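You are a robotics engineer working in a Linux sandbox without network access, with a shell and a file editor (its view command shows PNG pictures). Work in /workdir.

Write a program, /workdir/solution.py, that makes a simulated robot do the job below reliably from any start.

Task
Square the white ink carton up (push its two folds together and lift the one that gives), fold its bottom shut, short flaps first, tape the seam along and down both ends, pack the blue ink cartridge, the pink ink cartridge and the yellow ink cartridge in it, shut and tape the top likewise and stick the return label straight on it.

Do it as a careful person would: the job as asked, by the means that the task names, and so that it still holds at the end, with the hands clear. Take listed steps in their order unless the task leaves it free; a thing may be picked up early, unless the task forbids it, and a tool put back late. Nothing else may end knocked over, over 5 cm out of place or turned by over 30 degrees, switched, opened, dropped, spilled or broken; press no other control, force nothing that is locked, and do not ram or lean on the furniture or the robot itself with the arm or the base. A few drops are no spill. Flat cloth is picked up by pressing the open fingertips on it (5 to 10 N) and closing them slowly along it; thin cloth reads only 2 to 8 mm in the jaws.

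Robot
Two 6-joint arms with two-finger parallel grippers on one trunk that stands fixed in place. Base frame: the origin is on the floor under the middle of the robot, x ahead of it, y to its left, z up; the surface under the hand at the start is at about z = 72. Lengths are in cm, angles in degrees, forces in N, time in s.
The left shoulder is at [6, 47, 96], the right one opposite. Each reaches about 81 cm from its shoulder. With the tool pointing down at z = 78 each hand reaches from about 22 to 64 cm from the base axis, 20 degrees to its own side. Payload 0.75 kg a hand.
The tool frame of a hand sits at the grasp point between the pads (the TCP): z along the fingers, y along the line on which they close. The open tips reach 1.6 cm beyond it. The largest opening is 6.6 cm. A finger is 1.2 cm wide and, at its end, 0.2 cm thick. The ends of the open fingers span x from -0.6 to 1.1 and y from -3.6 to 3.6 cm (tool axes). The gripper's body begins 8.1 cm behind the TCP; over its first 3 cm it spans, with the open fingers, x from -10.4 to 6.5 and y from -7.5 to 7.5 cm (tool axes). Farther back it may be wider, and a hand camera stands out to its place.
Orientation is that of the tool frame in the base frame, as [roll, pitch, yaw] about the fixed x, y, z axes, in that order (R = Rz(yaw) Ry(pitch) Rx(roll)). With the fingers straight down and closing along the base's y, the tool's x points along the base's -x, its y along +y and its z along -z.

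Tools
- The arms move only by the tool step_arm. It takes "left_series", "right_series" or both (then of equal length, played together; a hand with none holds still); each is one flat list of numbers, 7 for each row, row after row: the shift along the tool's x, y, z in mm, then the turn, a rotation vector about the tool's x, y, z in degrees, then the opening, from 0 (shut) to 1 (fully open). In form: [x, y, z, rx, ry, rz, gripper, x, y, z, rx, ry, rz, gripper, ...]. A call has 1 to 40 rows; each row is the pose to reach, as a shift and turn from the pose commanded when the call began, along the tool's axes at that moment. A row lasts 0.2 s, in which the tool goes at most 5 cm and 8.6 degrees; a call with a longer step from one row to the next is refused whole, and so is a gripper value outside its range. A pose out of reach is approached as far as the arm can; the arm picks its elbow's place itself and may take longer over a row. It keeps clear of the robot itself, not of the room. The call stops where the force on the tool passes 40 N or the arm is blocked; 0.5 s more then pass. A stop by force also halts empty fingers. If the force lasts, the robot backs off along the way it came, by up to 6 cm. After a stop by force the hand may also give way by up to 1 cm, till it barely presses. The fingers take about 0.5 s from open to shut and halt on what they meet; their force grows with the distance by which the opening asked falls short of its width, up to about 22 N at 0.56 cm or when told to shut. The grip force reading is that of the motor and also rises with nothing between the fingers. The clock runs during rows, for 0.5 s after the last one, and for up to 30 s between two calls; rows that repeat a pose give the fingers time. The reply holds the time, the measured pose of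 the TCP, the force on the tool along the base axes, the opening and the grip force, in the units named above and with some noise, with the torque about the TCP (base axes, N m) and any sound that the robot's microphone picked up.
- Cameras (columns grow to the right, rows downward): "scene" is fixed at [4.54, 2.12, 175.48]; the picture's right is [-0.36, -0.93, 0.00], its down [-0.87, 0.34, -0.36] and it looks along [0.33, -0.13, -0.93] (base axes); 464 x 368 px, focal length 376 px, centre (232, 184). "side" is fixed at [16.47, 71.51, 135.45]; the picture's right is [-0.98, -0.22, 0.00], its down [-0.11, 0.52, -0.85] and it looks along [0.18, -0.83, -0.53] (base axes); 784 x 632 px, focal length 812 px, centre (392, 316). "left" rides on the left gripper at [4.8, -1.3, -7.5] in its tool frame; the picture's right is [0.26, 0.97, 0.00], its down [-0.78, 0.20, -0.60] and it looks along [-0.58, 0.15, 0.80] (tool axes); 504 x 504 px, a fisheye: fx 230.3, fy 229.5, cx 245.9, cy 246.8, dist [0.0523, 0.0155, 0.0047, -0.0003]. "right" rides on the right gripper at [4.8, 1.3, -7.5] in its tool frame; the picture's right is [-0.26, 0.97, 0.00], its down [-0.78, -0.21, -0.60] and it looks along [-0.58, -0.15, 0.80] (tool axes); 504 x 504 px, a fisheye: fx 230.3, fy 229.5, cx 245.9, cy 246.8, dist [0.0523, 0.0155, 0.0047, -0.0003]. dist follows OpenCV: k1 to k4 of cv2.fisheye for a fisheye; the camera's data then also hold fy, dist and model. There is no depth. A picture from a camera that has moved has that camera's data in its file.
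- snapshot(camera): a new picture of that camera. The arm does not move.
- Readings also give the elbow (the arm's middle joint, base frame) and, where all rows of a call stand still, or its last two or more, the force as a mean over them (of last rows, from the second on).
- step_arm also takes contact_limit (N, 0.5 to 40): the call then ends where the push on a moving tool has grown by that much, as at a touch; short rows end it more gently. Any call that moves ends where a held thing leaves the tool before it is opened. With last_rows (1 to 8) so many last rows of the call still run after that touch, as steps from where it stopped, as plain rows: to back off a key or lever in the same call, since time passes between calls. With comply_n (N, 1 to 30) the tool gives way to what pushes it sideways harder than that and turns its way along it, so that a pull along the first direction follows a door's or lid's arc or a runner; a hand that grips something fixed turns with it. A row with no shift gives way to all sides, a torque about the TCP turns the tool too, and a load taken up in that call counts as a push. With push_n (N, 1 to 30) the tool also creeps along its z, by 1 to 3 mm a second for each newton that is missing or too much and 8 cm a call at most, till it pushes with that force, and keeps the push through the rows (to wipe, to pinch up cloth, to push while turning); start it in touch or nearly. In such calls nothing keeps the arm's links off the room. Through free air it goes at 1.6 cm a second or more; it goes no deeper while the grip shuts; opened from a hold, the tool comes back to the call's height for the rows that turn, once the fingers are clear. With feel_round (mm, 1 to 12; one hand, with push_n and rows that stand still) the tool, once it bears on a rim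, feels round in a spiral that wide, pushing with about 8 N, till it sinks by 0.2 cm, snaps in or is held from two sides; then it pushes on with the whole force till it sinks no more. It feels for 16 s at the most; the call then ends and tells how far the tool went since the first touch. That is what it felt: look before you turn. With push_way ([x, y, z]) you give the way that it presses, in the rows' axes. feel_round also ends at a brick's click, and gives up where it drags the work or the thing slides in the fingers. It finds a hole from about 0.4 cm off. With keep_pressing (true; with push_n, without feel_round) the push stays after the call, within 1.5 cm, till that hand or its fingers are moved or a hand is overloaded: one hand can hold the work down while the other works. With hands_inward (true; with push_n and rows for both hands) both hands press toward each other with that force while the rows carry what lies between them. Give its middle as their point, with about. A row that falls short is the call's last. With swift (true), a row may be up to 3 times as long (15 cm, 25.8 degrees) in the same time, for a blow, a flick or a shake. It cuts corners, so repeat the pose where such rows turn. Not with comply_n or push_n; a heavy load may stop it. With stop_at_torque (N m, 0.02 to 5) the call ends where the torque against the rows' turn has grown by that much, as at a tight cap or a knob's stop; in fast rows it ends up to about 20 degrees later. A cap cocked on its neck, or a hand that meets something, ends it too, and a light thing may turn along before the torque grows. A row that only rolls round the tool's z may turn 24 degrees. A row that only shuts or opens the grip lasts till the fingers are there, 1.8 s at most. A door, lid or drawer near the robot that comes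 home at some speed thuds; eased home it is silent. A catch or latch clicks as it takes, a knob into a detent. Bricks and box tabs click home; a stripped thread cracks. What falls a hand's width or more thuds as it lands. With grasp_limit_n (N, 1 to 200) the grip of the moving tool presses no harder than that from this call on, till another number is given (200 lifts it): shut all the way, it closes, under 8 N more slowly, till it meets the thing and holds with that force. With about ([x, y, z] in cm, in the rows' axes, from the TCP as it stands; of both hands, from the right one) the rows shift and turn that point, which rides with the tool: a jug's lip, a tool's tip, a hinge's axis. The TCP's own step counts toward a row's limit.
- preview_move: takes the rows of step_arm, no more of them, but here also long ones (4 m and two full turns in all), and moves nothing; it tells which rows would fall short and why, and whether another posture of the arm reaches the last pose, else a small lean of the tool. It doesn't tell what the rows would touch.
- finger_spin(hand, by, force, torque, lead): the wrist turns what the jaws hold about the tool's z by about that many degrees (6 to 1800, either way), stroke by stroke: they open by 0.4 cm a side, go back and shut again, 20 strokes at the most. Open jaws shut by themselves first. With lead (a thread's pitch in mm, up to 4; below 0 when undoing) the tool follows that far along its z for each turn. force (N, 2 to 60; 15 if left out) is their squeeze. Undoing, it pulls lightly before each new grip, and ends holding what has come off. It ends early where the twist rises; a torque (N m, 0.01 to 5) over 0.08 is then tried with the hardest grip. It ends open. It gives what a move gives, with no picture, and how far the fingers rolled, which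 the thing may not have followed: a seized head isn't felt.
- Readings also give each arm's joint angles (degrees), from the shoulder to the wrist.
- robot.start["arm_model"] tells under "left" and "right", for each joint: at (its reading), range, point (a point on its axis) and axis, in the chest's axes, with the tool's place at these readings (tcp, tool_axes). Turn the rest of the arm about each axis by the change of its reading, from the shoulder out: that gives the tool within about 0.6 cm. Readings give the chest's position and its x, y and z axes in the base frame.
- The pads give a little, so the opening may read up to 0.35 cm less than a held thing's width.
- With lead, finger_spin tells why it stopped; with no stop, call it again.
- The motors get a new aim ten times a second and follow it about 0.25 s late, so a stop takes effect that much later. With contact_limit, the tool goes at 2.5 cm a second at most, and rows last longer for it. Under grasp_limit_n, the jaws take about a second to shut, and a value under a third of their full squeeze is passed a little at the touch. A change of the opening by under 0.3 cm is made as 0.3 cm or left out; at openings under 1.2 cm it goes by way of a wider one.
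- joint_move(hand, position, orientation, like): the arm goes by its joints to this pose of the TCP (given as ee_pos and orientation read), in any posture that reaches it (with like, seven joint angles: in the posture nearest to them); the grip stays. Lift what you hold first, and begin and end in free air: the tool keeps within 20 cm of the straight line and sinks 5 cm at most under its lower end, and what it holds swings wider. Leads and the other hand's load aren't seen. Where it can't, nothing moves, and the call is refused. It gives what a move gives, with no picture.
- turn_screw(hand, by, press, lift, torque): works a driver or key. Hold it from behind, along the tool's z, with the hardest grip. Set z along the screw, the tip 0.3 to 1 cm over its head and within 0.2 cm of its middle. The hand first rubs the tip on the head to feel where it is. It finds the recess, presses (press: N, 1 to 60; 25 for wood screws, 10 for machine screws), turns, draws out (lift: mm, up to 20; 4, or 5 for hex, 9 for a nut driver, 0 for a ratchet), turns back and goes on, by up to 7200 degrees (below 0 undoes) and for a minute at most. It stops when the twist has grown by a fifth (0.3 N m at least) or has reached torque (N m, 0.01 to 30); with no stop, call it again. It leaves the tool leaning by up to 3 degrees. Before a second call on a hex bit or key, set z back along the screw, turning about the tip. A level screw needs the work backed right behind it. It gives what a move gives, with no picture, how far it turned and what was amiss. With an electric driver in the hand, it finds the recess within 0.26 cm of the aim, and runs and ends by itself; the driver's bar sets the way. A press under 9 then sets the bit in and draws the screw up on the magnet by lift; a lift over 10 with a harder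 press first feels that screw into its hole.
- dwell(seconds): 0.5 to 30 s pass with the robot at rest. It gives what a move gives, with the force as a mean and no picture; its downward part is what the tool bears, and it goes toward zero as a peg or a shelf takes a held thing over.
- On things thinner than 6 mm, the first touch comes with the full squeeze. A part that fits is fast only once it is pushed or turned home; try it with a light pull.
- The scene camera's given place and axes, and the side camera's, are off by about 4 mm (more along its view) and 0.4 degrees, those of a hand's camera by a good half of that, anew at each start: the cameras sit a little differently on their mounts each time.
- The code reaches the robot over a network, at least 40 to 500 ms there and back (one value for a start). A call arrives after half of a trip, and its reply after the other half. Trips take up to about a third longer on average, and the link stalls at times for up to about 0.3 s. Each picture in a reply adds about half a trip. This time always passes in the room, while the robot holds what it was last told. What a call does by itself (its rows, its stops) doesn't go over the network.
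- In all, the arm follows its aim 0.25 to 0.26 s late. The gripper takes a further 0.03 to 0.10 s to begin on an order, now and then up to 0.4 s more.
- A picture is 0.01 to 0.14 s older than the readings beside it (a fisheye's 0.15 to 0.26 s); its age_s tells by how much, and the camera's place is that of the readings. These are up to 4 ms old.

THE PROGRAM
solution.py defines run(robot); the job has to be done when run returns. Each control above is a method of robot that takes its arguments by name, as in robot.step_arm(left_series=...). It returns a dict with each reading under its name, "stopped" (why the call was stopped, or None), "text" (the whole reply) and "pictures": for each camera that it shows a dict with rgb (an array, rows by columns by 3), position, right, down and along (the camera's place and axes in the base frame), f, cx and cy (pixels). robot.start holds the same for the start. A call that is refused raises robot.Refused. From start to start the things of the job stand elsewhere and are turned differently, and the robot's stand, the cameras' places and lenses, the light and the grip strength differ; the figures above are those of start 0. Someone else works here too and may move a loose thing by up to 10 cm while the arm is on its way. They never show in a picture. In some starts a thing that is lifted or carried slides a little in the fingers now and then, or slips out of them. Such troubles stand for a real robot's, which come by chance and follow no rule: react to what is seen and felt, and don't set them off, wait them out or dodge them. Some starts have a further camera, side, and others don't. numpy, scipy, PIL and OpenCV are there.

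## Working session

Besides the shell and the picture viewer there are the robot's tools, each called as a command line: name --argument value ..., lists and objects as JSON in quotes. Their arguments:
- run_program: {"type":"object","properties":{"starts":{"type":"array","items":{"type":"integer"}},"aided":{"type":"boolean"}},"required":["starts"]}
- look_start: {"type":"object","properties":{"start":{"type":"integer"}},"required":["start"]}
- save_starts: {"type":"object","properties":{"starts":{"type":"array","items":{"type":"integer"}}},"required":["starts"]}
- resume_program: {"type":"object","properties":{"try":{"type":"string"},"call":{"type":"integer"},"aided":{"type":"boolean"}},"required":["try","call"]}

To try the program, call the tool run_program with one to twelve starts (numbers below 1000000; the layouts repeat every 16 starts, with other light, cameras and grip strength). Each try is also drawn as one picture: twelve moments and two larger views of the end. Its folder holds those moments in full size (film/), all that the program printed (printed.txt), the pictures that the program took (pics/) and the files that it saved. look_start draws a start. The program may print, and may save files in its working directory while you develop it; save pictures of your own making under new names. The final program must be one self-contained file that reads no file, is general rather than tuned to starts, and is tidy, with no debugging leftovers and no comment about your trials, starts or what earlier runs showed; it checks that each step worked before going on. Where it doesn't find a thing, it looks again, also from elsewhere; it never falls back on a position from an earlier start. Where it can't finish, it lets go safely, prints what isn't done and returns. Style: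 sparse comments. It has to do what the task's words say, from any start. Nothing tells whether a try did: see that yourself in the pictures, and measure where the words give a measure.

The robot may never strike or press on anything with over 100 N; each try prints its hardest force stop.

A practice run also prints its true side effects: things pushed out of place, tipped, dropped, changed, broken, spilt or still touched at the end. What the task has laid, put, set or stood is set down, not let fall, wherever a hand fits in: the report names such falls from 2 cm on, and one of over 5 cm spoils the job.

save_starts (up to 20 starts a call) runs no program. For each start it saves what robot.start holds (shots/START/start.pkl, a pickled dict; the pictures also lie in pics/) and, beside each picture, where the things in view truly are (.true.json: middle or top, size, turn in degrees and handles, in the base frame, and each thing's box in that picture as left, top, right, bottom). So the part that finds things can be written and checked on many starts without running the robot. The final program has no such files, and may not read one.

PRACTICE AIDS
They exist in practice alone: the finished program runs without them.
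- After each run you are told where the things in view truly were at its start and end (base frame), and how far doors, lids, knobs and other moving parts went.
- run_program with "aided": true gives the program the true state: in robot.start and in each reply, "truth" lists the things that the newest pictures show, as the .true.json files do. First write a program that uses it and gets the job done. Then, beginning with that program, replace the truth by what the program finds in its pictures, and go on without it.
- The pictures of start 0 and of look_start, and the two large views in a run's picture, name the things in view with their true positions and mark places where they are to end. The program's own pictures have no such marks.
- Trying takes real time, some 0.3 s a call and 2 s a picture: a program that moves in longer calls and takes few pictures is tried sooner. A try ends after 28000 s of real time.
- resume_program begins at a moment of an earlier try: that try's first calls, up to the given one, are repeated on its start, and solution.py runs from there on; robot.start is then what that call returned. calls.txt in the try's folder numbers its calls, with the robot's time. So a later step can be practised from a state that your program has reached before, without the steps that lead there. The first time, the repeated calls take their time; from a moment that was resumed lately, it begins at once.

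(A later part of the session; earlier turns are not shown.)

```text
start 3: the program ran to its end; ended at 1319 s after 474 calls; force stops 8, the hardest at 63 N; side effects: ink gun is still touched; ink pink was dropped, not set down; pink ink cartridge was let fall 6 cm into its place; picture: runs/085_start3/film.png
truly, at the start (base frame, cm): white ink carton middle [47.5, 3.5, 72.2], turned -103.0 degrees; blue ink cartridge middle [29.3, -34.0, 74.6], turned 3.0 degrees; white ink carton inside top [43.1, 4.5, 79.8], turned -103.0 degrees; pink ink cartridge middle [36.0, -34.0, 74.6], turned -2.0 degrees; yellow ink cartridge middle [45.2, -32.6, 74.6], turned -74.0 degrees; return label middle [50.3, 25.5, 79.5], turned -90.0 degrees; white ink carton left bottom flap middle [40.0, 8.8, 72.8], turned to 0.0 degrees (shut 90.0, open 0.0); white ink carton front bottom flap middle [38.8, 5.4, 72.2], turned to 0.0 degrees (shut 90.0, open 0.0); white ink carton left wall middle [48.3, 6.9, 72.8], turned to 2.0 degrees (shut 90.0, open 0.0); white ink carton left top flap middle [56.5, 5.1, 72.8], turned to 0.0 degrees (shut 90.0, open 0.0); white ink carton front top flap middle [56.2, 1.5, 72.2], turned to 0.0 degrees (shut 90.0, open 0.0); white ink carton back bottom flap middle [35.6, -9.2, 73.1], turned to 0.0 degrees (shut 90.0, open 0.0); label feeder middle [52.9, 25.5, 75.7], turned -90.0 degrees; white ink carton back wall middle [44.2, -11.1, 73.1], turned to 178.0 degrees (shut 90.0, open 0.0); white ink carton right bottom flap middle [35.2, -12.7, 72.4], turned to -0.0 degrees (shut 90.0, open 0.0); blue tape gun middle [46.2, -47.3, 74.9], turned -2.0 degrees
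truly, at the end (base frame, cm): white ink carton middle [45.7, -1.0, 77.3], turned -49.0 degrees; blue ink cartridge middle [42.5, -13.2, 75.3], turned -45.0 degrees; white ink carton inside top [39.9, -6.1, 72.8], turned -49.0 degrees; pink ink cartridge middle [39.1, -8.5, 73.9], turned -139.0 degrees; yellow ink cartridge middle [35.7, -2.6, 74.2], turned -62.0 degrees; return label middle [50.3, 25.5, 79.5], turned -90.0 degrees; white ink carton right wall middle [47.5, -14.7, 77.3], turned to 87.5 degrees (shut 90.0, open 0.0); white ink carton left wall middle [32.7, 2.1, 77.3], turned to 87.5 degrees (shut 90.0, open 0.0); white ink carton right top flap middle [45.2, -12.4, 83.9], turned to 58.8 degrees (shut 90.0, open 0.0); white ink carton left top flap middle [35.3, -0.7, 82.2], turned to 86.3 degrees (shut 90.0, open 0.0); white ink carton back wall middle [34.5, -11.6, 77.2], turned to 92.5 degrees (shut 90.0, open 0.0); white ink carton back top flap middle [33.3, -12.7, 85.7], turned to -26.3 degrees (shut 90.0, open 0.0); white ink carton right bottom flap middle [44.9, -11.9, 72.6], turned to 89.7 degrees (shut 90.0, open 0.0); white ink carton left bottom flap middle [35.4, -0.7, 72.6], turned to 89.7 degrees (shut 90.0, open 0.0); white ink carton front top flap middle [46.0, -0.7, 86.1], turned to -6.5 degrees (shut 90.0, open 0.0); white ink carton back bottom flap middle [37.4, -9.1, 72.2], turned to 89.9 degrees (shut 90.0, open 0.0)
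truly, parts that move: white ink carton left bottom flap turns from 90 (shut) to 0 (open) degrees: 0 at the start, -0.1 to 159.3 on the way, 89.7 at the end; white ink carton front bottom flap turns from 90 (shut) to 0 (open) degrees: 0 at the start, -2.4 to 90.3 on the way, 89.9 at the end; white ink carton left wall turns from 90 (shut) to 0 (open) degrees: 2 at the start, 2 to 131.7 on the way, 87.5 at the end; white ink carton left top flap turns from 90 (shut) to 0 (open) degrees: 0 at the start, -83.9 to 143.7 on the way, 86.3 at the end; white ink carton front top flap turns from 90 (shut) to 0 (open) degrees: 0 at the start, -71.3 to 1.7 on the way, -6.5 at the end; white ink carton back bottom flap turns from 90 (shut) to 0 (open) degrees: 0 at the start, -1.9 to 90.4 on the way, 89.9 at the end; white ink carton back wall turns from 90 (shut) to 0 (open) degrees: 178 at the start, 48.3 to 178 on the way, 92.5 at the end; white ink carton right bottom flap turns from 90 (shut) to 0 (open) degrees: -0 at the start, -0.3 to 155.8 on the way, 89.7 at the end

start 4: the program ran to its end; ended at 1546 s after 611 calls; force stops 1, the hardest at 40 N; side effects: none; picture: runs/085_start4/film.png
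truly, at the start (base frame, cm): white ink carton middle [37.8, 0.0, 72.2], turned -90.0 degrees; blue ink cartridge middle [24.3, -34.0, 74.6], turned 3.0 degrees; white ink carton inside top [33.3, 0.0, 79.8], turned -90.0 degrees; pink ink cartridge middle [31.0, -34.0, 74.6], turned -2.0 degrees; yellow ink cartridge middle [44.3, -30.5, 74.6], turned 88.0 degrees; return label middle [45.3, 25.5, 79.5], turned -90.0 degrees; white ink carton left bottom flap middle [29.3, 3.5, 72.8], turned to 0.0 degrees (shut 90.0, open 0.0); white ink carton front bottom flap middle [28.9, 0.0, 72.2], turned to 0.0 degrees (shut 90.0, open 0.0); white ink carton left wall middle [37.8, 3.5, 72.8], turned to 2.0 degrees (shut 90.0, open 0.0); blue tape gun middle [41.2, -47.3, 74.9], turned -2.0 degrees; white ink carton back wall middle [37.8, -15.0, 73.1], turned to 178.0 degrees (shut 90.0, open 0.0); white ink carton back top flap middle [46.7, -15.0, 73.1], turned to 0.0 degrees (shut 90.0, open 0.0); white ink carton back bottom flap middle [28.9, -15.0, 73.1], turned to 0.0 degrees (shut 90.0, open 0.0); white ink carton left top flap middle [46.3, 3.5, 72.8], turned to 0.0 degrees (shut 90.0, open 0.0); white ink carton front top flap middle [46.7, 0.0, 72.2], turned to 0.0 degrees (shut 90.0, open 0.0); label feeder middle [47.9, 25.5, 75.7], turned -90.0 degrees
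truly, at the end (base frame, cm): white ink carton middle [34.5, -17.0, 77.2], turned 138.0 degrees; white ink carton inside top [39.6, -11.3, 72.8], turned 138.0 degrees; yellow ink cartridge middle [40.2, -12.3, 80.1], turned 141.0 degrees; return label middle [45.3, 25.5, 79.5], turned -90.0 degrees; white ink carton right top flap middle [33.9, -6.1, 81.4], turned to 98.5 degrees (shut 90.0, open 0.0); white ink carton back top flap middle [42.3, -7.3, 84.8], turned to 48.9 degrees (shut 90.0, open 0.0); white ink carton front top flap middle [36.4, -14.9, 84.9], turned to 46.9 degrees (shut 90.0, open 0.0); white ink carton right wall middle [31.0, -3.7, 77.2], turned to 87.6 degrees (shut 90.0, open 0.0); white ink carton left top flap middle [44.8, -16.1, 82.0], turned to 88.6 degrees (shut 90.0, open 0.0); white ink carton back wall middle [44.2, -5.1, 77.2], turned to 92.4 degrees (shut 90.0, open 0.0); white ink carton right bottom flap middle [33.9, -6.1, 72.8], turned to 93.7 degrees (shut 90.0, open 0.0); blue tape gun middle [41.9, -46.8, 74.9], turned 7.0 degrees; white ink carton back bottom flap middle [41.7, -8.0, 72.2], turned to 90.0 degrees (shut 90.0, open 0.0); white ink carton front bottom flap middle [37.0, -14.2, 72.2], turned to 90.0 degrees (shut 90.0, open 0.0); white ink carton left wall middle [47.8, -18.5, 77.2], turned to 87.6 degrees (shut 90.0, open 0.0); white ink carton left bottom flap middle [44.8, -16.1, 72.5], turned to 89.7 degrees (shut 90.0, open 0.0)
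truly, parts that move: white ink carton left bottom flap turns from 90 (shut) to 0 (open) degrees: 0 at the start, -1.1 to 152.7 on the way, 89.7 at the end; white ink carton front bottom flap turns from 90 (shut) to 0 (open) degrees: 0 at the start, 0 to 90.4 on the way, 90 at the end; white ink carton left wall turns from 90 (shut) to 0 (open) degrees: 2 at the start, 2 to 133.3 on the way, 87.6 at the end; white ink carton back wall turns from 90 (shut) to 0 (open) degrees: 178 at the start, 46.7 to 178 on the way, 92.4 at the end; white ink carton back top flap turns from 90 (shut) to 0 (open) degrees: 0 at the start, -72.6 to 83.5 on the way, 48.9 at the end; white ink carton back bottom flap turns from 90 (shut) to 0 (open) degrees: 0 at the start, -2.4 to 90.5 on the way, 90 at the end; white ink carton left top flap turns from 90 (shut) to 0 (open) degrees: 0 at the start, -84.9 to 101.7 on the way, 88.6 at the end; white ink carton front top flap turns from 90 (shut) to 0 (open) degrees: 0 at the start, -65.1 to 80.9 on the way, 46.9 at the end

start 5: the program ran to its end; ended at 1520 s after 591 calls; force stops 0; side effects: none; picture: runs/085_start5/film.png
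truly, at the start (base frame, cm): blue ink cartridge middle [24.3, -34.0, 74.6], turned 3.0 degrees; white ink carton inside top [33.3, 0.0, 79.8], turned -90.0 degrees; pink ink cartridge middle [31.0, -34.0, 74.6], turned -2.0 degrees; yellow ink cartridge middle [37.7, -34.0, 74.6], turned 2.0 degrees; return label middle [45.3, 25.5, 79.5], turned -90.0 degrees; white ink carton left wall middle [37.8, 3.5, 72.8], turned to 2.0 degrees (shut 90.0, open 0.0); white ink carton left bottom flap middle [29.3, 3.5, 72.8], turned to 0.0 degrees (shut 90.0, open 0.0); white ink carton front bottom flap middle [28.9, 0.0, 72.2], turned to 0.0 degrees (shut 90.0, open 0.0); white ink carton left top flap middle [46.3, 3.5, 72.8], turned to 0.0 degrees (shut 90.0, open 0.0); white ink carton front top flap middle [46.7, 0.0, 72.2], turned to 0.0 degrees (shut 90.0, open 0.0); white ink carton right wall middle [37.8, -18.5, 72.4], turned to 2.0 degrees (shut 90.0, open 0.0); white ink carton back wall middle [37.8, -15.0, 73.1], turned to 178.0 degrees (shut 90.0, open 0.0); white ink carton right bottom flap middle [29.3, -18.5, 72.4], turned to -0.0 degrees (shut 90.0, open 0.0); white ink carton back bottom flap middle [28.9, -15.0, 73.1], turned to 0.0 degrees (shut 90.0, open 0.0); label feeder middle [47.9, 25.5, 75.7], turned -90.0 degrees; white ink carton right top flap middle [46.3, -18.5, 72.4], turned to -0.0 degrees (shut 90.0, open 0.0)
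truly, at the end (base frame, cm): white ink carton middle [34.6, -16.4, 77.2], turned 140.0 degrees; blue ink cartridge middle [43.7, -14.2, 75.3], turned 141.0 degrees; pink ink cartridge middle [40.8, -11.5, 74.9], turned -37.0 degrees; yellow ink cartridge middle [37.4, -9.3, 74.9], turned 143.0 degrees; return label middle [45.3, 25.5, 79.5], turned -90.0 degrees; white ink carton right top flap middle [33.7, -5.4, 81.6], turned to 94.2 degrees (shut 90.0, open 0.0); white ink carton back top flap middle [41.9, -6.5, 84.6], turned to 53.2 degrees (shut 90.0, open 0.0); white ink carton front top flap middle [36.5, -14.0, 84.6], turned to 52.8 degrees (shut 90.0, open 0.0); white ink carton right wall middle [30.6, -3.1, 77.2], turned to 87.5 degrees (shut 90.0, open 0.0); white ink carton left top flap middle [44.8, -15.1, 82.0], turned to 88.7 degrees (shut 90.0, open 0.0); white ink carton back wall middle [43.9, -4.1, 77.2], turned to 92.5 degrees (shut 90.0, open 0.0); blue tape gun middle [41.4, -46.6, 74.9], turned 9.0 degrees; white ink carton right bottom flap middle [33.7, -5.4, 72.6], turned to 89.9 degrees (shut 90.0, open 0.0); white ink carton back bottom flap middle [41.5, -7.1, 72.2], turned to 90.0 degrees (shut 90.0, open 0.0); white ink carton front bottom flap middle [37.0, -13.4, 72.2], turned to 90.0 degrees (shut 90.0, open 0.0); white ink carton left wall middle [47.8, -17.4, 77.2], turned to 87.5 degrees (shut 90.0, open 0.0)
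truly, parts that move: white ink carton left wall turns from 90 (shut) to 0 (open) degrees: 2 at the start, 2 to 133.6 on the way, 87.5 at the end; white ink carton left bottom flap turns from 90 (shut) to 0 (open) degrees: 0 at the start, -0.6 to 153 on the way, 89.7 at the end; white ink carton front bottom flap turns from 90 (shut) to 0 (open) degrees: 0 at the start, 0 to 90.4 on the way, 90 at the end; white ink carton left top flap turns from 90 (shut) to 0 (open) degrees: 0 at the start, -86.1 to 101.2 on the way, 88.7 at the end; white ink carton front top flap turns from 90 (shut) to 0 (open) degrees: 0 at the start, -67.6 to 90.3 on the way, 52.8 at the end; white ink carton right wall turns from 90 (shut) to 0 (open) degrees: 2 at the start, 2 to 133.6 on the way, 87.5 at the end; white ink carton back wall turns from 90 (shut) to 0 (open) degrees: 178 at the start, 46.4 to 178 on the way, 92.5 at the end; white ink carton right bottom flap turns from 90 (shut) to 0 (open) degrees: -0 at the start, -0 to 161.3 on the way, 89.9 at the end

start 6: the program ran to its end; ended at 1403 s after 610 calls; force stops 0; side effects: none; picture: runs/085_start6/film.png
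truly, at the start (base frame, cm): blue ink cartridge middle [24.3, -34.0, 74.6], turned 3.0 degrees; white ink carton inside top [33.3, 0.0, 79.8], turned -90.0 degrees; pink ink cartridge middle [31.0, -34.0, 74.6], turned -2.0 degrees; yellow ink cartridge middle [38.6, -34.5, 74.6], turned 69.0 degrees; return label middle [45.3, 25.5, 79.5], turned -90.0 degrees; white ink carton left wall middle [37.8, 3.5, 72.8], turned to 2.0 degrees (shut 90.0, open 0.0); white ink carton left bottom flap middle [29.3, 3.5, 72.8], turned to 0.0 degrees (shut 90.0, open 0.0); white ink carton front bottom flap middle [28.9, 0.0, 72.2], turned to 0.0 degrees (shut 90.0, open 0.0); white ink carton left top flap middle [46.3, 3.5, 72.8], turned to 0.0 degrees (shut 90.0, open 0.0); white ink carton front top flap middle [46.7, 0.0, 72.2], turned to 0.0 degrees (shut 90.0, open 0.0); white ink carton back wall middle [37.8, -15.0, 73.1], turned to 178.0 degrees (shut 90.0, open 0.0); white ink carton back bottom flap middle [28.9, -15.0, 73.1], turned to 0.0 degrees (shut 90.0, open 0.0); blue tape gun middle [41.2, -47.3, 74.9], turned -2.0 degrees; white ink carton back top flap middle [46.7, -15.0, 73.1], turned to 0.0 degrees (shut 90.0, open 0.0); white ink carton right wall middle [37.8, -18.5, 72.4], turned to 2.0 degrees (shut 90.0, open 0.0); white ink carton right bottom flap middle [29.3, -18.5, 72.4], turned to -0.0 degrees (shut 90.0, open 0.0)
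truly, at the end (base frame, cm): white ink carton middle [43.9, -3.6, 77.2], turned -42.0 degrees; yellow ink cartridge middle [37.1, -8.8, 75.1], turned 141.0 degrees; return label middle [45.3, 25.5, 79.5], turned -90.0 degrees; white ink carton left top flap middle [33.6, -4.5, 81.4], turned to 97.6 degrees (shut 90.0, open 0.0); white ink carton front top flap middle [41.3, -6.4, 82.3], turned to 90.3 degrees (shut 90.0, open 0.0); white ink carton back top flap middle [36.7, -12.6, 82.3], turned to 90.3 degrees (shut 90.0, open 0.0); white ink carton left wall middle [30.6, -2.1, 77.2], turned to 87.5 degrees (shut 90.0, open 0.0); white ink carton right top flap middle [44.4, -14.5, 81.9], turned to 90.0 degrees (shut 90.0, open 0.0); white ink carton back wall middle [34.2, -15.5, 77.2], turned to 92.5 degrees (shut 90.0, open 0.0); blue tape gun middle [41.7, -46.7, 74.9], turned 9.0 degrees; white ink carton left bottom flap middle [33.6, -4.5, 72.5], turned to 89.7 degrees (shut 90.0, open 0.0); white ink carton front bottom flap middle [41.3, -6.4, 72.2], turned to 90.0 degrees (shut 90.0, open 0.0); white ink carton back bottom flap middle [36.7, -12.6, 72.2], turned to 90.0 degrees (shut 90.0, open 0.0); white ink carton right wall middle [47.4, -16.9, 77.2], turned to 87.5 degrees (shut 90.0, open 0.0); label feeder middle [47.9, 25.5, 75.7], turned -90.0 degrees; carton leaflet middle [74.0, -7.5, 85.3], turned -89.0 degrees
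truly, parts that move: white ink carton left wall turns from 90 (shut) to 0 (open) degrees: 2 at the start, 2 to 133.8 on the way, 87.5 at the end; white ink carton left bottom flap turns from 90 (shut) to 0 (open) degrees: 0 at the start, -0.5 to 160.4 on the way, 89.7 at the end; white ink carton front bottom flap turns from 90 (shut) to 0 (open) degrees: 0 at the start, -2.1 to 90.4 on the way, 90 at the end; white ink carton left top flap turns from 90 (shut) to 0 (open) degrees: 0 at the start, -86 to 162.4 on the way, 97.6 at the end; white ink carton front top flap turns from 90 (shut) to 0 (open) degrees: 0 at the start, -69.4 to 90.5 on the way, 90.3 at the end; white ink carton back wall turns from 90 (shut) to 0 (open) degrees: 178 at the start, 46.2 to 178 on the way, 92.5 at the end; white ink carton back bottom flap turns from 90 (shut) to 0 (open) degrees: 0 at the start, -2.2 to 90.4 on the way, 90 at the end; white ink carton back top flap turns from 90 (shut) to 0 (open) degrees: 0 at the start, -64 to 90.3 on the way, 90.3 at the end

start 7: the program ran to its end; ended at 1294 s after 556 calls; force stops 0; side effects: none; picture: runs/085_start7/film.png
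truly, at the start (base frame, cm): blue ink cartridge middle [34.8, -34.0, 74.6], turned -20.0 degrees; white ink carton inside top [39.5, -0.9, 79.8], turned -90.0 degrees; pink ink cartridge middle [46.1, -33.4, 74.6], turned 16.0 degrees; yellow ink cartridge middle [56.0, -33.6, 74.6], turned 62.0 degrees; return label middle [65.3, 24.1, 79.5], turned -57.0 degrees; white ink carton left bottom flap middle [35.5, 2.6, 72.8], turned to 0.0 degrees (shut 90.0, open 0.0); white ink carton front bottom flap middle [35.1, -0.9, 72.2], turned to 0.0 degrees (shut 90.0, open 0.0); white ink carton left wall middle [44.0, 2.5, 72.8], turned to 2.0 degrees (shut 90.0, open 0.0); white ink carton right wall middle [43.8, -19.5, 72.4], turned to 2.0 degrees (shut 90.0, open 0.0); white ink carton back wall middle [43.8, -16.0, 73.1], turned to 178.0 degrees (shut 90.0, open 0.0); white ink carton right bottom flap middle [35.3, -19.4, 72.4], turned to -0.0 degrees (shut 90.0, open 0.0); white ink carton back bottom flap middle [34.9, -15.9, 73.1], turned to 0.0 degrees (shut 90.0, open 0.0); white ink carton left top flap middle [52.5, 2.5, 72.8], turned to 0.0 degrees (shut 90.0, open 0.0); white ink carton right top flap middle [52.3, -19.5, 72.4], turned to -0.0 degrees (shut 90.0, open 0.0); white ink carton back top flap middle [52.7, -16.0, 73.1], turned to 0.0 degrees (shut 90.0, open 0.0); white ink carton front top flap middle [52.8, -1.0, 72.2], turned to 0.0 degrees (shut 90.0, open 0.0)
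truly, at the end (base frame, cm): white ink carton middle [44.5, -3.7, 77.2], turned -40.0 degrees; pink ink cartridge middle [41.6, -12.0, 75.2], turned 142.0 degrees; yellow ink cartridge middle [37.8, -9.4, 74.9], turned 141.0 degrees; return label middle [65.3, 24.1, 79.5], turned -57.0 degrees; white ink carton left top flap middle [34.3, -4.9, 81.6], turned to 95.4 degrees (shut 90.0, open 0.0); white ink carton front top flap middle [42.6, -6.1, 84.6], turned to 53.2 degrees (shut 90.0, open 0.0); white ink carton back top flap middle [37.1, -13.6, 84.6], turned to 52.4 degrees (shut 90.0, open 0.0); white ink carton left wall middle [31.3, -2.6, 77.2], turned to 87.4 degrees (shut 90.0, open 0.0); white ink carton right top flap middle [45.4, -14.7, 82.0], turned to 88.8 degrees (shut 90.0, open 0.0); white ink carton back wall middle [35.1, -15.9, 77.2], turned to 92.6 degrees (shut 90.0, open 0.0); blue tape gun middle [50.4, -52.5, 74.9], turned -23.0 degrees; white ink carton left bottom flap middle [34.3, -4.9, 72.6], turned to 91.0 degrees (shut 90.0, open 0.0); white ink carton front bottom flap middle [42.1, -6.6, 72.2], turned to 90.0 degrees (shut 90.0, open 0.0); white ink carton back bottom flap middle [37.6, -13.0, 72.2], turned to 90.0 degrees (shut 90.0, open 0.0); white ink carton right wall middle [48.4, -17.0, 77.2], turned to 87.4 degrees (shut 90.0, open 0.0); carton leaflet middle [73.8, -17.7, 85.3], turned -95.0 degrees
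truly, parts that move: white ink carton left bottom flap turns from 90 (shut) to 0 (open) degrees: 0 at the start, -1.3 to 158.7 on the way, 91 at the end; white ink carton front bottom flap turns from 90 (shut) to 0 (open) degrees: 0 at the start, -2 to 90.4 on the way, 90 at the end; white ink carton left wall turns from 90 (shut) to 0 (open) degrees: 2 at the start, 2 to 131.2 on the way, 87.4 at the end; white ink carton right wall turns from 90 (shut) to 0 (open) degrees: 2 at the start, 2 to 131.2 on the way, 87.4 at the end; white ink carton back wall turns from 90 (shut) to 0 (open) degrees: 178 at the start, 48.8 to 178 on the way, 92.6 at the end; white ink carton right bottom flap turns from 90 (shut) to 0 (open) degrees: -0 at the start, -0.4 to 152.3 on the way, 89.7 at the end; white ink carton back bottom flap turns from 90 (shut) to 0 (open) degrees: 0 at the start, -1.5 to 90.4 on the way, 90 at the end; white ink carton left top flap turns from 90 (shut) to 0 (open) degrees: 0 at the start, -84.2 to 162.1 on the way, 95.4 at the end

start 9: the program ran to its end; ended at 732 s after 308 calls; force stops 0; side effects: none; picture: runs/085_start9/film.png
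truly, at the start (base frame, cm): white ink carton middle [46.0, 0.5, 72.2], turned -110.0 degrees; blue ink cartridge middle [36.4, -32.3, 74.6], turned 18.0 degrees; white ink carton inside top [41.8, 2.0, 79.8], turned -110.0 degrees; pink ink cartridge middle [63.5, -29.2, 74.6], turned -27.0 degrees; yellow ink cartridge middle [44.2, -31.6, 74.6], turned 2.0 degrees; return label middle [59.1, 26.6, 79.5], turned -58.0 degrees; white ink carton left bottom flap middle [39.2, 6.7, 72.8], turned to 0.0 degrees (shut 90.0, open 0.0); white ink carton front bottom flap middle [37.7, 3.5, 72.2], turned to 0.0 degrees (shut 90.0, open 0.0); white ink carton left wall middle [47.2, 3.8, 72.8], turned to 2.0 degrees (shut 90.0, open 0.0); white ink carton back wall middle [41.0, -13.6, 73.1], turned to 178.0 degrees (shut 90.0, open 0.0); white ink carton back top flap middle [49.3, -16.6, 73.1], turned to 0.0 degrees (shut 90.0, open 0.0); white ink carton back bottom flap middle [32.6, -10.6, 73.1], turned to 0.0 degrees (shut 90.0, open 0.0); white ink carton left top flap middle [55.2, 1.0, 72.8], turned to 0.0 degrees (shut 90.0, open 0.0); white ink carton front top flap middle [54.4, -2.5, 72.2], turned to 0.0 degrees (shut 90.0, open 0.0); blue tape gun middle [62.7, -45.0, 74.9], turned -3.0 degrees; label feeder middle [61.3, 28.0, 75.7], turned -58.0 degrees
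truly, at the end (base frame, cm): white ink carton middle [34.6, -16.2, 84.6], turned -41.0 degrees; blue ink cartridge middle [36.4, -32.3, 74.6], turned 18.0 degrees; white ink carton inside top [39.6, -10.4, 89.1], turned -41.0 degrees; pink ink cartridge middle [63.5, -29.2, 74.6], turned -27.0 degrees; yellow ink cartridge middle [44.2, -31.6, 74.6], turned 2.0 degrees; return label middle [59.1, 26.6, 79.5], turned -58.0 degrees; white ink carton right wall middle [48.3, -18.0, 84.6], turned to 87.4 degrees (shut 90.0, open 0.0); white ink carton left wall middle [31.4, -3.3, 84.6], turned to 87.4 degrees (shut 90.0, open 0.0); white ink carton left bottom flap middle [34.2, -5.9, 88.9], turned to 95.4 degrees (shut 90.0, open 0.0); white ink carton right bottom flap middle [45.5, -15.3, 89.3], turned to 89.5 degrees (shut 90.0, open 0.0); white ink carton back wall middle [45.1, -5.0, 84.6], turned to 92.6 degrees (shut 90.0, open 0.0); white ink carton back bottom flap middle [42.7, -7.9, 90.2], turned to 82.3 degrees (shut 90.0, open 0.0); white ink carton front bottom flap middle [37.1, -13.3, 90.3], turned to 81.3 degrees (shut 90.0, open 0.0); white ink carton right top flap middle [48.3, -18.0, 76.1], turned to -0.0 degrees (shut 90.0, open 0.0); white ink carton left top flap middle [31.4, -3.3, 76.1], turned to 0.1 degrees (shut 90.0, open 0.0); white ink carton front top flap middle [34.6, -16.2, 75.8], turned to 0.4 degrees (shut 90.0, open 0.0)
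truly, parts that move: white ink carton left bottom flap turns from 90 (shut) to 0 (open) degrees: 0 at the start, -0.3 to 161 on the way, 95.4 at the end; white ink carton front bottom flap turns from 90 (shut) to 0 (open) degrees: 0 at the start, -1.9 to 90.3 on the way, 81.3 at the end; white ink carton left wall turns from 90 (shut) to 0 (open) degrees: 2 at the start, 2 to 133 on the way, 87.4 at the end; white ink carton back wall turns from 90 (shut) to 0 (open) degrees: 178 at the start, 47 to 178 on the way, 92.6 at the end; white ink carton back top flap turns from 90 (shut) to 0 (open) degrees: 0 at the start, 0 to 18.1 on the way, 6.8 at the end; white ink carton back bottom flap turns from 90 (shut) to 0 (open) degrees: 0 at the start, -2.1 to 90.4 on the way, 82.3 at the end; white ink carton left top flap turns from 90 (shut) to 0 (open) degrees: 0 at the start, 0 to 0.1 on the way, 0.1 at the end; white ink carton front top flap turns from 90 (shut) to 0 (open) degrees: 0 at the start, -2.7 to 2 on the way, 0.4 at the end

start 10: the program ran to its end; ended at 1604 s after 650 calls; force stops 0; side effects: none; picture: runs/085_start10/film.png
truly, at the start (base frame, cm): blue ink cartridge middle [33.6, -36.6, 74.6], turned 2.0 degrees; white ink carton inside top [35.8, 8.3, 79.8], turned -84.0 degrees; pink ink cartridge middle [57.6, -37.4, 74.6], turned -176.0 degrees; yellow ink cartridge middle [42.9, -32.7, 74.6], turned -174.0 degrees; return label middle [57.2, 30.0, 79.5], turned -119.0 degrees; white ink carton left wall middle [39.8, 12.3, 72.8], turned to 2.0 degrees (shut 90.0, open 0.0); white ink carton left top flap middle [48.3, 13.2, 72.8], turned to 0.0 degrees (shut 90.0, open 0.0); white ink carton front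 top flap middle [49.0, 9.8, 72.2], turned to 0.0 degrees (shut 90.0, open 0.0); white ink carton left bottom flap middle [31.4, 11.3, 72.8], turned to 0.0 degrees (shut 90.0, open 0.0); white ink carton front bottom flap middle [31.4, 7.8, 72.2], turned to 0.0 degrees (shut 90.0, open 0.0); white ink carton back wall middle [41.9, -6.1, 73.1], turned to 178.0 degrees (shut 90.0, open 0.0); white ink carton back top flap middle [50.7, -5.1, 73.1], turned to 0.0 degrees (shut 90.0, open 0.0); white ink carton back bottom flap middle [33.0, -7.1, 73.1], turned to 0.0 degrees (shut 90.0, open 0.0); white ink carton right wall middle [42.3, -9.6, 72.4], turned to 2.0 degrees (shut 90.0, open 0.0); white ink carton right top flap middle [50.7, -8.7, 72.4], turned to -0.0 degrees (shut 90.0, open 0.0); white ink carton right bottom flap middle [33.8, -10.6, 72.4], turned to -0.0 degrees (shut 90.0, open 0.0)
truly, at the end (base frame, cm): white ink carton middle [43.8, -3.6, 77.2], turned -41.0 degrees; return label middle [40.9, -7.6, 82.5], turned -132.0 degrees
truly, parts that move: white ink carton left wall turns from 90 (shut) to 0 (open) degrees: 2 at the start, 2 to 133.3 on the way, 87.4 at the end; white ink carton left top flap turns from 90 (shut) to 0 (open) degrees: 0 at the start, -86.6 to 160.7 on the way, 96.9 at the end; white ink carton front top flap turns from 90 (shut) to 0 (open) degrees: 0 at the start, -73.7 to 90.5 on the way, 90.2 at the end; white ink carton left bottom flap turns from 90 (shut) to 0 (open) degrees: 0 at the start, -0.2 to 163.6 on the way, 89.7 at the end; white ink carton front bottom flap turns from 90 (shut) to 0 (open) degrees: 0 at the start, -2.1 to 90.5 on the way, 90 at the end; white ink carton back wall turns from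 90 (shut) to 0 (open) degrees: 178 at the start, 46.7 to 178 on the way, 92.6 at the end; white ink carton back top flap turns from 90 (shut) to 0 (open) degrees: 0 at the start, -62.3 to 90.3 on the way, 90.1 at the end; white ink carton back bottom flap turns from 90 (shut) to 0 (open) degrees: 0 at the start, -1.9 to 90.4 on the way, 90 at the end

start 12: the program ran to its end; ended at 1375 s after 581 calls; force stops 0; side effects: none; picture: runs/085_start12/film.png
truly, at the start (base frame, cm): white ink carton middle [37.8, 0.0, 72.2], turned -90.0 degrees; blue ink cartridge middle [24.3, -34.0, 74.6], turned 3.0 degrees; white ink carton inside top [33.3, 0.0, 79.8], turned -90.0 degrees; pink ink cartridge middle [31.0, -34.0, 74.6], turned -2.0 degrees; yellow ink cartridge middle [46.9, -36.2, 74.6], turned 78.0 degrees; return label middle [45.3, 25.5, 79.5], turned -90.0 degrees; white ink carton left wall middle [37.8, 3.5, 72.8], turned to 2.0 degrees (shut 90.0, open 0.0); white ink carton left bottom flap middle [29.3, 3.5, 72.8], turned to 0.0 degrees (shut 90.0, open 0.0); white ink carton front bottom flap middle [28.9, 0.0, 72.2], turned to 0.0 degrees (shut 90.0, open 0.0); white ink carton left top flap middle [46.3, 3.5, 72.8], turned to 0.0 degrees (shut 90.0, open 0.0); white ink carton front top flap middle [46.7, 0.0, 72.2], turned to 0.0 degrees (shut 90.0, open 0.0); white ink carton back wall middle [37.8, -15.0, 73.1], turned to 178.0 degrees (shut 90.0, open 0.0); white ink carton back bottom flap middle [28.9, -15.0, 73.1], turned to 0.0 degrees (shut 90.0, open 0.0); blue tape gun middle [41.2, -47.3, 74.9], turned -2.0 degrees; white ink carton back top flap middle [46.7, -15.0, 73.1], turned to 0.0 degrees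 (shut 90.0, open 0.0); label feeder middle [47.9, 25.5, 75.7], turned -90.0 degrees
truly, at the end (base frame, cm): white ink carton middle [43.7, -4.0, 77.2], turned -41.0 degrees; pink ink cartridge middle [41.0, -11.3, 75.2], turned -36.0 degrees; yellow ink cartridge middle [37.4, -8.5, 75.1], turned 141.0 degrees; return label middle [45.3, 25.5, 79.5], turned -90.0 degrees; white ink carton left top flap middle [33.4, -5.0, 81.8], turned to 92.0 degrees (shut 90.0, open 0.0); white ink carton front top flap middle [41.7, -6.3, 84.6], turned to 53.2 degrees (shut 90.0, open 0.0); white ink carton back top flap middle [36.0, -13.7, 84.6], turned to 52.8 degrees (shut 90.0, open 0.0); white ink carton left wall middle [30.4, -2.6, 77.2], turned to 87.5 degrees (shut 90.0, open 0.0); white ink carton right top flap middle [44.3, -14.9, 82.0], turned to 88.7 degrees (shut 90.0, open 0.0); white ink carton back wall middle [34.0, -15.9, 77.2], turned to 92.5 degrees (shut 90.0, open 0.0); white ink carton left bottom flap middle [33.4, -5.0, 72.5], turned to 89.7 degrees (shut 90.0, open 0.0); blue tape gun middle [42.8, -46.8, 74.9], turned 8.0 degrees; white ink carton front bottom flap middle [41.2, -6.8, 72.2], turned to 90.0 degrees (shut 90.0, open 0.0); white ink carton back bottom flap middle [36.5, -13.1, 72.2], turned to 90.0 degrees (shut 90.0, open 0.0); white ink carton right wall middle [47.3, -17.3, 77.2], turned to 87.5 degrees (shut 90.0, open 0.0); label feeder middle [47.9, 25.5, 75.7], turned -90.0 degrees
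truly, parts that move: white ink carton left wall turns from 90 (shut) to 0 (open) degrees: 2 at the start, 2 to 130.5 on the way, 87.5 at the end; white ink carton left bottom flap turns from 90 (shut) to 0 (open) degrees: 0 at the start, -0.3 to 160 on the way, 89.7 at the end; white ink carton front bottom flap turns from 90 (shut) to 0 (open) degrees: 0 at the start, -2.2 to 90.4 on the way, 90 at the end; white ink carton left top flap turns from 90 (shut) to 0 (open) degrees: 0 at the start, -82.8 to 158.1 on the way, 92 at the end; white ink carton front top flap turns from 90 (shut) to 0 (open) degrees: 0 at the start, -72 to 90.4 on the way, 53.2 at the end; white ink carton back wall turns from 90 (shut) to 0 (open) degrees: 178 at the start, 49.5 to 178 on the way, 92.5 at the end; white ink carton back bottom flap turns from 90 (shut) to 0 (open) degrees: 0 at the start, -2.9 to 90.5 on the way, 90 at the end; white ink carton back top flap turns from 90 (shut) to 0 (open) degrees: 0 at the start, -62 to 90.3 on the way, 52.8 at the end

start 13: the program ran to its end; ended at 1472 s after 632 calls; force stops 0; side effects: none; picture: runs/085_start13/film.png
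truly, at the start (base frame, cm): white ink carton middle [37.8, 0.0, 72.2], turned -90.0 degrees; blue ink cartridge middle [24.3, -34.0, 74.6], turned 3.0 degrees; white ink carton inside top [33.3, 0.0, 79.8], turned -90.0 degrees; pink ink cartridge middle [35.9, -33.0, 74.6], turned 26.0 degrees; yellow ink cartridge middle [46.0, -34.8, 74.6], turned -58.0 degrees; return label middle [45.3, 25.5, 79.5], turned -90.0 degrees; white ink carton left wall middle [37.8, 3.5, 72.8], turned to 2.0 degrees (shut 90.0, open 0.0); blue tape gun middle [41.2, -47.3, 74.9], turned -2.0 degrees; white ink carton left bottom flap middle [29.3, 3.5, 72.8], turned to 0.0 degrees (shut 90.0, open 0.0); white ink carton back wall middle [37.8, -15.0, 73.1], turned to 178.0 degrees (shut 90.0, open 0.0); white ink carton front bottom flap middle [28.9, 0.0, 72.2], turned to 0.0 degrees (shut 90.0, open 0.0); white ink carton back top flap middle [46.7, -15.0, 73.1], turned to 0.0 degrees (shut 90.0, open 0.0); white ink carton right bottom flap middle [29.3, -18.5, 72.4], turned to -0.0 degrees (shut 90.0, open 0.0); white ink carton left top flap middle [46.3, 3.5, 72.8], turned to 0.0 degrees (shut 90.0, open 0.0); white ink carton back bottom flap middle [28.9, -15.0, 73.1], turned to 0.0 degrees (shut 90.0, open 0.0); white ink carton front top flap middle [46.7, 0.0, 72.2], turned to 0.0 degrees (shut 90.0, open 0.0)
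truly, at the end (base frame, cm): white ink carton middle [43.8, -3.8, 77.2], turned -42.0 degrees; return label middle [40.9, -7.7, 82.6], turned -132.0 degrees; blue tape gun middle [41.5, -46.5, 74.9], turned 8.0 degrees
truly, parts that move: white ink carton left wall turns from 90 (shut) to 0 (open) degrees: 2 at the start, 2 to 131.6 on the way, 87.4 at the end; white ink carton left bottom flap turns from 90 (shut) to 0 (open) degrees: 0 at the start, -0.8 to 162.3 on the way, 93.1 at the end; white ink carton back wall turns from 90 (shut) to 0 (open) degrees: 178 at the start, 48.4 to 178 on the way, 92.6 at the end; white ink carton front bottom flap turns from 90 (shut) to 0 (open) degrees: 0 at the start, -2.1 to 90.5 on the way, 90 at the end; white ink carton back top flap turns from 90 (shut) to 0 (open) degrees: 0 at the start, -61.4 to 90.3 on the way, 90.2 at the end; white ink carton right bottom flap turns from 90 (shut) to 0 (open) degrees: -0 at the start, -0.4 to 152 on the way, 89.7 at the end; white ink carton left top flap turns from 90 (shut) to 0 (open) degrees: 0 at the start, -84.7 to 158.6 on the way, 95.6 at the end; white ink carton back bottom flap turns from 90 (shut) to 0 (open) degrees: 0 at the start, -1.8 to 90.5 on the way, 90 at the end
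```

```bash
cd /workdir; for s in 0 1 2 3 4 5 6 7 9 10 12 13; do echo "== $s: $(grep -E '^(Again|FAILED|ck after)' runs/085_start$s/out.txt | sed -E 's/ck after ([0-9]) ([0-9]+) t ([0-9]+) real ([0-9]+)/[\1@\2]/; s/Again: //' | tr '\n' ' ' | cut -c1-400) $(grep ^ck runs/085_start$s/out.txt | tail -1 | grep -o 'real.*')"; done
```

```text
== 0: [0@28] the carton has moved. [1@124] [2@209] [3@317] [4@341] the blue cartridge is not in the hand. the blue cartridge is not in the hand. the blue cartridge is not in the hand. the blue cartridge is not in the hand. the blue cartridge is not in the hand. the blue cartridge is not in the hand. the blue cartridge is not in the hand. FAILED it does not work out  real 2064
== 1: [0@28] [1@100] [2@180] the tape has torn. [3@340] [4@364] the pink cartridge is not in the hand. [5@460] [6@496] the gun is not in the hand. the tape has torn. the tape has torn. FAILED it does not work out  real 3231
== 2: [0@28] [1@100] [2@183] [3@312] [4@336] [5@421] [6@470] the tape has torn. the tape has torn. the tape has torn. FAILED it does not work out  real 3030
== 3: [0@28] [1@93] [2@179] [3@292] [4@316] [5@403] FAILED it does not work out  real 2494
== 4: [0@33] [1@105] [2@185] [3@291] [4@315] the blue cartridge has moved. [5@415] [6@469] the tape has torn. the tape does not run. FAILED it does not work out  real 3095
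== 5: [0@28] [1@100] [2@183] the tape has torn. [3@336] [4@364] [5@449] [6@485] the tape has torn. the gun is not in the hand. the tape has torn. FAILED it does not work out  real 3058
== 6: [0@33] [1@107] [2@193] [3@301] [4@329] [5@414] [6@464] the tape has torn. the tape has torn. the tape has torn. FAILED it does not work out  real 2906
== 7: [0@28] [1@122] [2@207] the tape has torn. [3@351] [4@375] [5@460] [6@513] the gun has moved. the gun has moved. the gun has moved. FAILED it does not work out  real 2478
== 9: [0@28] [1@100] [2@186] the tape has torn. the tape has torn. FAILED it does not work out  real 1471
== 10: [0@28] [1@100] [2@183] [3@291] [4@319] [5@404] [6@456] the tape has torn. [7@594] [8@650]  real 3208
== 12: [0@28] [1@100] [2@186] [3@295] [4@324] the blue cartridge is not in the hand. [5@423] [6@473] the tape has torn. the tape has torn. the tape has torn. FAILED it does not work out  real 2748
== 13: [0@28] [1@100] [2@183] [3@281] [4@310] [5@395] [6@445] the tape has torn. [7@580] [8@632]  real 2944
```

```bash
cd /workdir; for s in 1 2 4 5 6 7 9 10 12 13; do echo "== $s"; grep -B3 -m1 'tape has torn' runs/085_start$s/out.txt | grep -v Again | cut -c1-150; done; awk '/#### 7/,/Again/' runs/085_start6/out.txt | cut -c1-150 | head -24
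```

```text
== 1
 225 -9.7,2.9,5.0 p-0,-4 at -9.9,-0.5,2.6 ang 7,-3,1 lag 0.0,0.0,0.0 fit 34,-3,-7 19.2,1.6 0.15 o2.07 F 0,0,1
 227 -7.1,1.2,5.0 p-0,-4 at -7.0,0.1,2.0 ang 4,0,-0 lag 0.0,0.0,0.0 fit 33,-2,-7 19.2,1.4 0.16 o2.06 F -1,3,1
 229 -4.2,1.2,8.8 p-0,-4 at -4.1,-0.3,1.3 ang 9,1,-1 lag -0.0,0.0,-0.0 fit 32,-2,-7 19.2,1.4 0.15 o2.06 F -2,-5,5 snap rip
== 2
 497 -13.2,-5.7,-28.0 p0,0 at -13.3,-0.0,-5.9 ang -28,-0,1 lag 0.1,0.1,0.1 fit 45,-4,-9 19.4,1.7 0.14 o2.18 F 1,1,-5
 499 -13.3,-5.9,-28.0 p3,0 at -12.9,0.5,-7.3 ang -26,1,-1 lag 0.0,0.0,-0.0 fit 45,-5,-10 19.3,1.7 0.14 o2.21 F -9,-6,-5
 501 -12.5,-3.8,-28.0 p3,0 at -12.9,0.5,-4.7 ang -26,1,-1 lag -0.0,0.1,-0.0 fit 45,-6,-10 19.4,1.7 0.14 o2.21 F -5,-0,-8 rip snap rip
== 4
 496 -13.2,-5.7,-28.0 p0,0 at -13.6,0.1,-5.9 ang -27,0,0 lag 0.3,-0.2,0.1 fit 46,-0,-0 19.0,1.5 0.22 o2.17 F 0,1,-4
 498 -13.6,-5.9,-28.0 p3,0 at -13.6,0.4,-7.5 ang -25,1,-1 lag -0.0,0.1,-0.0 fit 46,-3,-1 19.0,1.5 0.22 o2.20 F -10,-7,-5 rip
 500 -12.5,-3.8,-28.0 p3,0 at -13.6,0.5,-5.4 ang -24,0,-2 lag 0.0,0.0,-0.0 fit 46,-7,-3 19.2,1.5 0.21 o2.24 F -7,-3,-7 rip snap rip
== 5
 222 -9.9,2.1,5.0 p0,0 at -10.1,0.1,2.5 ang 5,-1,1 lag -0.1,0.4,-1.4 fit 43,-3,-9 19.4,1.8 0.18 o2.07 F -1,-3,-4
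 224 -10.1,2.5,5.0 p-0,-4 at -9.9,-0.2,1.8 ang 5,-1,-0 lag -0.1,0.0,-0.0 fit 44,-3,-9 19.4,1.7 0.17 o2.07 F 0,-1,-0
 226 -7.1,1.2,5.0 p-0,-4 at -7.5,-0.5,1.0 ang 5,-0,1 lag 0.0,0.0,0.0 fit 43,-3,-9 19.4,1.7 0.17 o2.07 F -2,-4,8 snap rip
== 6
 530 13.2,-2.4,61.0 p-3,-0 at 13.0,0.3,-3.4 ang 61,0,-0 lag -0.1,0.0,0.0 fit 45,2,-3 19.5,1.5 0.20 o2.16 F 10,-7,-6
 532 12.5,-3.7,61.0 p-3,-0 at 13.0,0.2,-3.4 ang 60,0,0 lag -0.0,0.0,0.0 fit 44,2,-2 19.5,1.5 0.19 o2.16 F 3,1,-6
 534 12.5,-5.4,61.0 p-3,-0 at 13.0,-0.3,-4.4 ang 59,-0,2 lag -0.0,0.0,0.0 fit 43,3,-2 19.5,1.5 0.20 o2.16 F 7,-3,-2 snap rip
== 7
 248 -9.9,2.1,5.0 p0,0 at -9.8,0.2,3.0 ang 4,-1,1 lag -0.5,0.2,-1.9 fit 46,-3,-5 19.0,1.5 0.19 o2.20 F 1,4,-8
 250 -9.8,3.0,5.0 p-0,-4 at -10.0,-0.5,2.0 ang 5,-1,1 lag -0.0,0.0,-0.0 fit 46,-2,-4 19.1,1.5 0.19 o2.20 F 0,-1,-1
 252 -7.1,1.2,5.0 p-0,-4 at -7.5,-0.4,1.1 ang 5,0,1 lag -0.1,0.0,-0.0 fit 45,-2,-4 19.0,1.4 0.20 o2.20 F -2,-5,7 snap rip
== 9
 227 -9.9,2.1,5.0 p0,0 at -9.8,-0.1,2.8 ang 5,-1,1 lag -0.2,0.3,-1.7 fit 46,-1,-4 19.5,1.4 0.20 o2.18 F -1,-1,-3
 229 -9.8,2.8,5.0 p-0,-4 at -9.9,-0.2,1.9 ang 5,-1,1 lag -0.0,-0.0,0.1 fit 46,-1,-4 19.5,1.4 0.20 o2.18 F -0,-2,-0
 231 -7.1,1.2,5.0 p-0,-4 at -7.3,-0.1,0.9 ang 4,1,1 lag 0.0,0.0,-0.0 fit 45,-1,-4 19.5,1.4 0.20 o2.18 F -2,-3,7 snap rip
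== 10
 483 -13.2,-5.7,-28.0 p0,0 at -13.2,-0.0,-5.6 ang -28,-0,-0 lag -0.0,-0.0,-0.3 fit 45,-5,-11 19.2,1.8 0.17 o2.18 F 1,0,-6
 485 -13.2,-5.6,-28.0 p3,0 at -12.6,0.4,-6.6 ang -27,0,0 lag 0.0,0.0,-0.0 fit 45,-5,-11 19.2,1.8 0.17 o2.18 F -10,-7,-5
 487 -12.5,-3.8,-28.0 p3,0 at -12.6,0.3,-4.5 ang -27,0,-0 lag -0.0,0.1,-0.0 fit 45,-5,-11 19.3,1.9 0.17 o2.21 F -5,-0,-7 rip snap rip
== 12
 500 -13.2,-5.7,-28.0 p0,0 at -13.2,-0.1,-5.6 ang -28,-0,0 lag 0.0,0.1,-0.1 fit 45,-5,-11 19.1,1.7 0.20 o2.18 F -0,1,-5
 502 -13.2,-5.6,-28.0 p3,0 at -12.5,0.6,-7.0 ang -27,1,0 lag -0.0,0.0,0.0 fit 44,-5,-11 19.1,1.7 0.19 o2.18 F -8,-7,-6
 504 -12.5,-3.8,-28.0 p3,0 at -12.5,0.3,-4.6 ang -26,0,-1 lag 0.0,0.0,0.0 fit 45,-6,-11 19.1,1.7 0.20 o2.21 F -10,-3,-8 rip snap rip
== 13
 472 -13.2,-5.7,-28.0 p0,0 at -13.3,-0.0,-5.9 ang -28,-0,0 lag 0.1,0.0,0.2 fit 43,-4,-9 19.3,1.7 0.22 o2.06 F -3,-3,-4
 474 -13.3,-5.9,-28.0 p3,0 at -12.2,0.5,-7.0 ang -28,1,0 lag -0.1,0.0,0.0 fit 43,-4,-9 19.3,1.7 0.22 o2.06 F -9,-6,-7
 476 -12.5,-3.8,-28.0 p3,0 at -12.1,0.3,-4.6 ang -26,0,-1 lag 0.0,0.1,-0.1 fit 43,-4,-9 19.3,1.7 0.22 o2.06 F -6,-0,-8 rip snap rip
#### 7 tape its top
find q0.92 carton 39.3,-7.1,130.4,91.7,89,69,89,58 err 0.7,-0.6,0.4,1.7,nan,nan,nan,nan | off 0.0,-0.0,-0.0 
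  bare 0.9787086
  choose steer [-1.  1. 40.  0.] 0.7
confirm q0.92 carton 39.3,-7.1,130.4,91.6,89,73,89,58 err 0.4,-0.4,0.4,-1.0,-8,20,0,6 | off 0.0,-0.0,-0.0 scene
470steered l 36.1,1.2,79.2 lag 0.0,-0.1,0.3 F -2,3,0 | r 43.2,-22.2,79.4 lag -0.3,0.2,0.1 F -4,-3,0 |  C=[44.0, -4.3, 77.2]/-41/90 bb=90 bt=52 fb=90 f
ck round 471 t 1087 real 2092
find q0.91 carton 39.7,-10.6,139.5,91.5,89,71,89,56 err 0.7,-0.5,0.5,1.5,nan,nan,nan,nan | off 0.2,-0.1,0.5 
  bare 0.96796066
confirm q0.86 carton 39.5,-10.5,139.3,91.5,89,63,89,54 err 0.3,-0.1,0.3,-1.1,-8,9,0,2 | off -0.2,0.2,-0.2 scene
477held l 35.6,-7.5,83.1 lag 0.3,0.2,-0.4 F 2,-3,12 | r 29.9,-51.8,107.9 lag -0.1,-0.2,0.2 F 1,-1,1 |  C=[43.9, -4.2, 77.2]/-41/90 bb=90 bt=90 fb=90 f
  choose gun_path [-4  0] 1.4
confirm q0.92 gun 56.8,-49.7,368.2 err 0.6,-0.2,0.2 | off 0.1,-0.1,0.0 right
  choose gun_path [-10   0] 2.2
ck gun 486 t 1128 real 2175
 491 -13.2,-5.7,-28.0 p0,0 at -13.3,-0.1,-5.9 ang -28,0,0 lag 0.1,0.0,0.2 fit 46,-1,-5 19.2,1.5 0.20 o2.20 F -3,-3,-4
 493 -13.3,-5.9,-28.0 p3,0 at -12.6,0.5,-7.1 ang -27,1,0 lag -0.0,-0.0,0.0 fit 46,-1,-5 19.2,1.5 0.20 o2.20 F -9,-7,-7
 495 -12.5,-3.8,-28.0 p3,0 at -12.6,0.2,-4.7 ang -26,-0,0 lag -0.0,0.1,-0.0 fit 46,-3,-5 19.3,1.5 0.21 o2.20 F -5,-2,-8
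 497 -12.5,-1.9,-28.0 p3,0 at -12.5,0.0,-2.5 ang -25,0,-1 lag 0.0,0.0,-0.0 fit 46,-6,-7 19.3,1.5 0.21 o2.23 F -6,-3,-7 rip
497leg l 35.6,-7.5,83.0 lag 0.3,0.1,-0.4 F 1,-2,15 | r 59.0,-24.0,95.4 lag 0.0,-0.0,-0.0 F 7,-2,-7 |  C=[43.9, -4.2, 77.2]/-41/90 bb=90 bt=90 fb=90 ft
 501 -9.9,2.1,5.0 p0,0 at -9.4,-0.4,3.5 ang 4,-1,1 lag 0.1,0.4,-1.4 fit 46,-3,-6 19.3,1.5 0.22 o2.20 F -1,-2,-5
 503 -9.9,2.1,5.0 p0,0 at -9.8,0.0,2.6 ang 6,-2,1 lag 0.2,0.4,-1.5 fit 46,-3,-6 19.3,1.6 0.21 o2.20 F -1,-1,-4
 505 -9.8,2.6,5.0 p-0,-4 at -9.7,-0.3,1.6 ang 5,-1,0 lag -0.0,0.0,-0.0 fit 46,-3,-6 19.4,1.6 0.20 o2.20 F 0,0,-1
 507 -7.1,1.2,5.0 p-0,-4 at -7.2,-0.3,1.2 ang 5,0,0 lag 0.0,0.0,-0.0 fit 45,-2,-5 19.4,1.6 0.19 o2.20 F -1,1,0 rip
```

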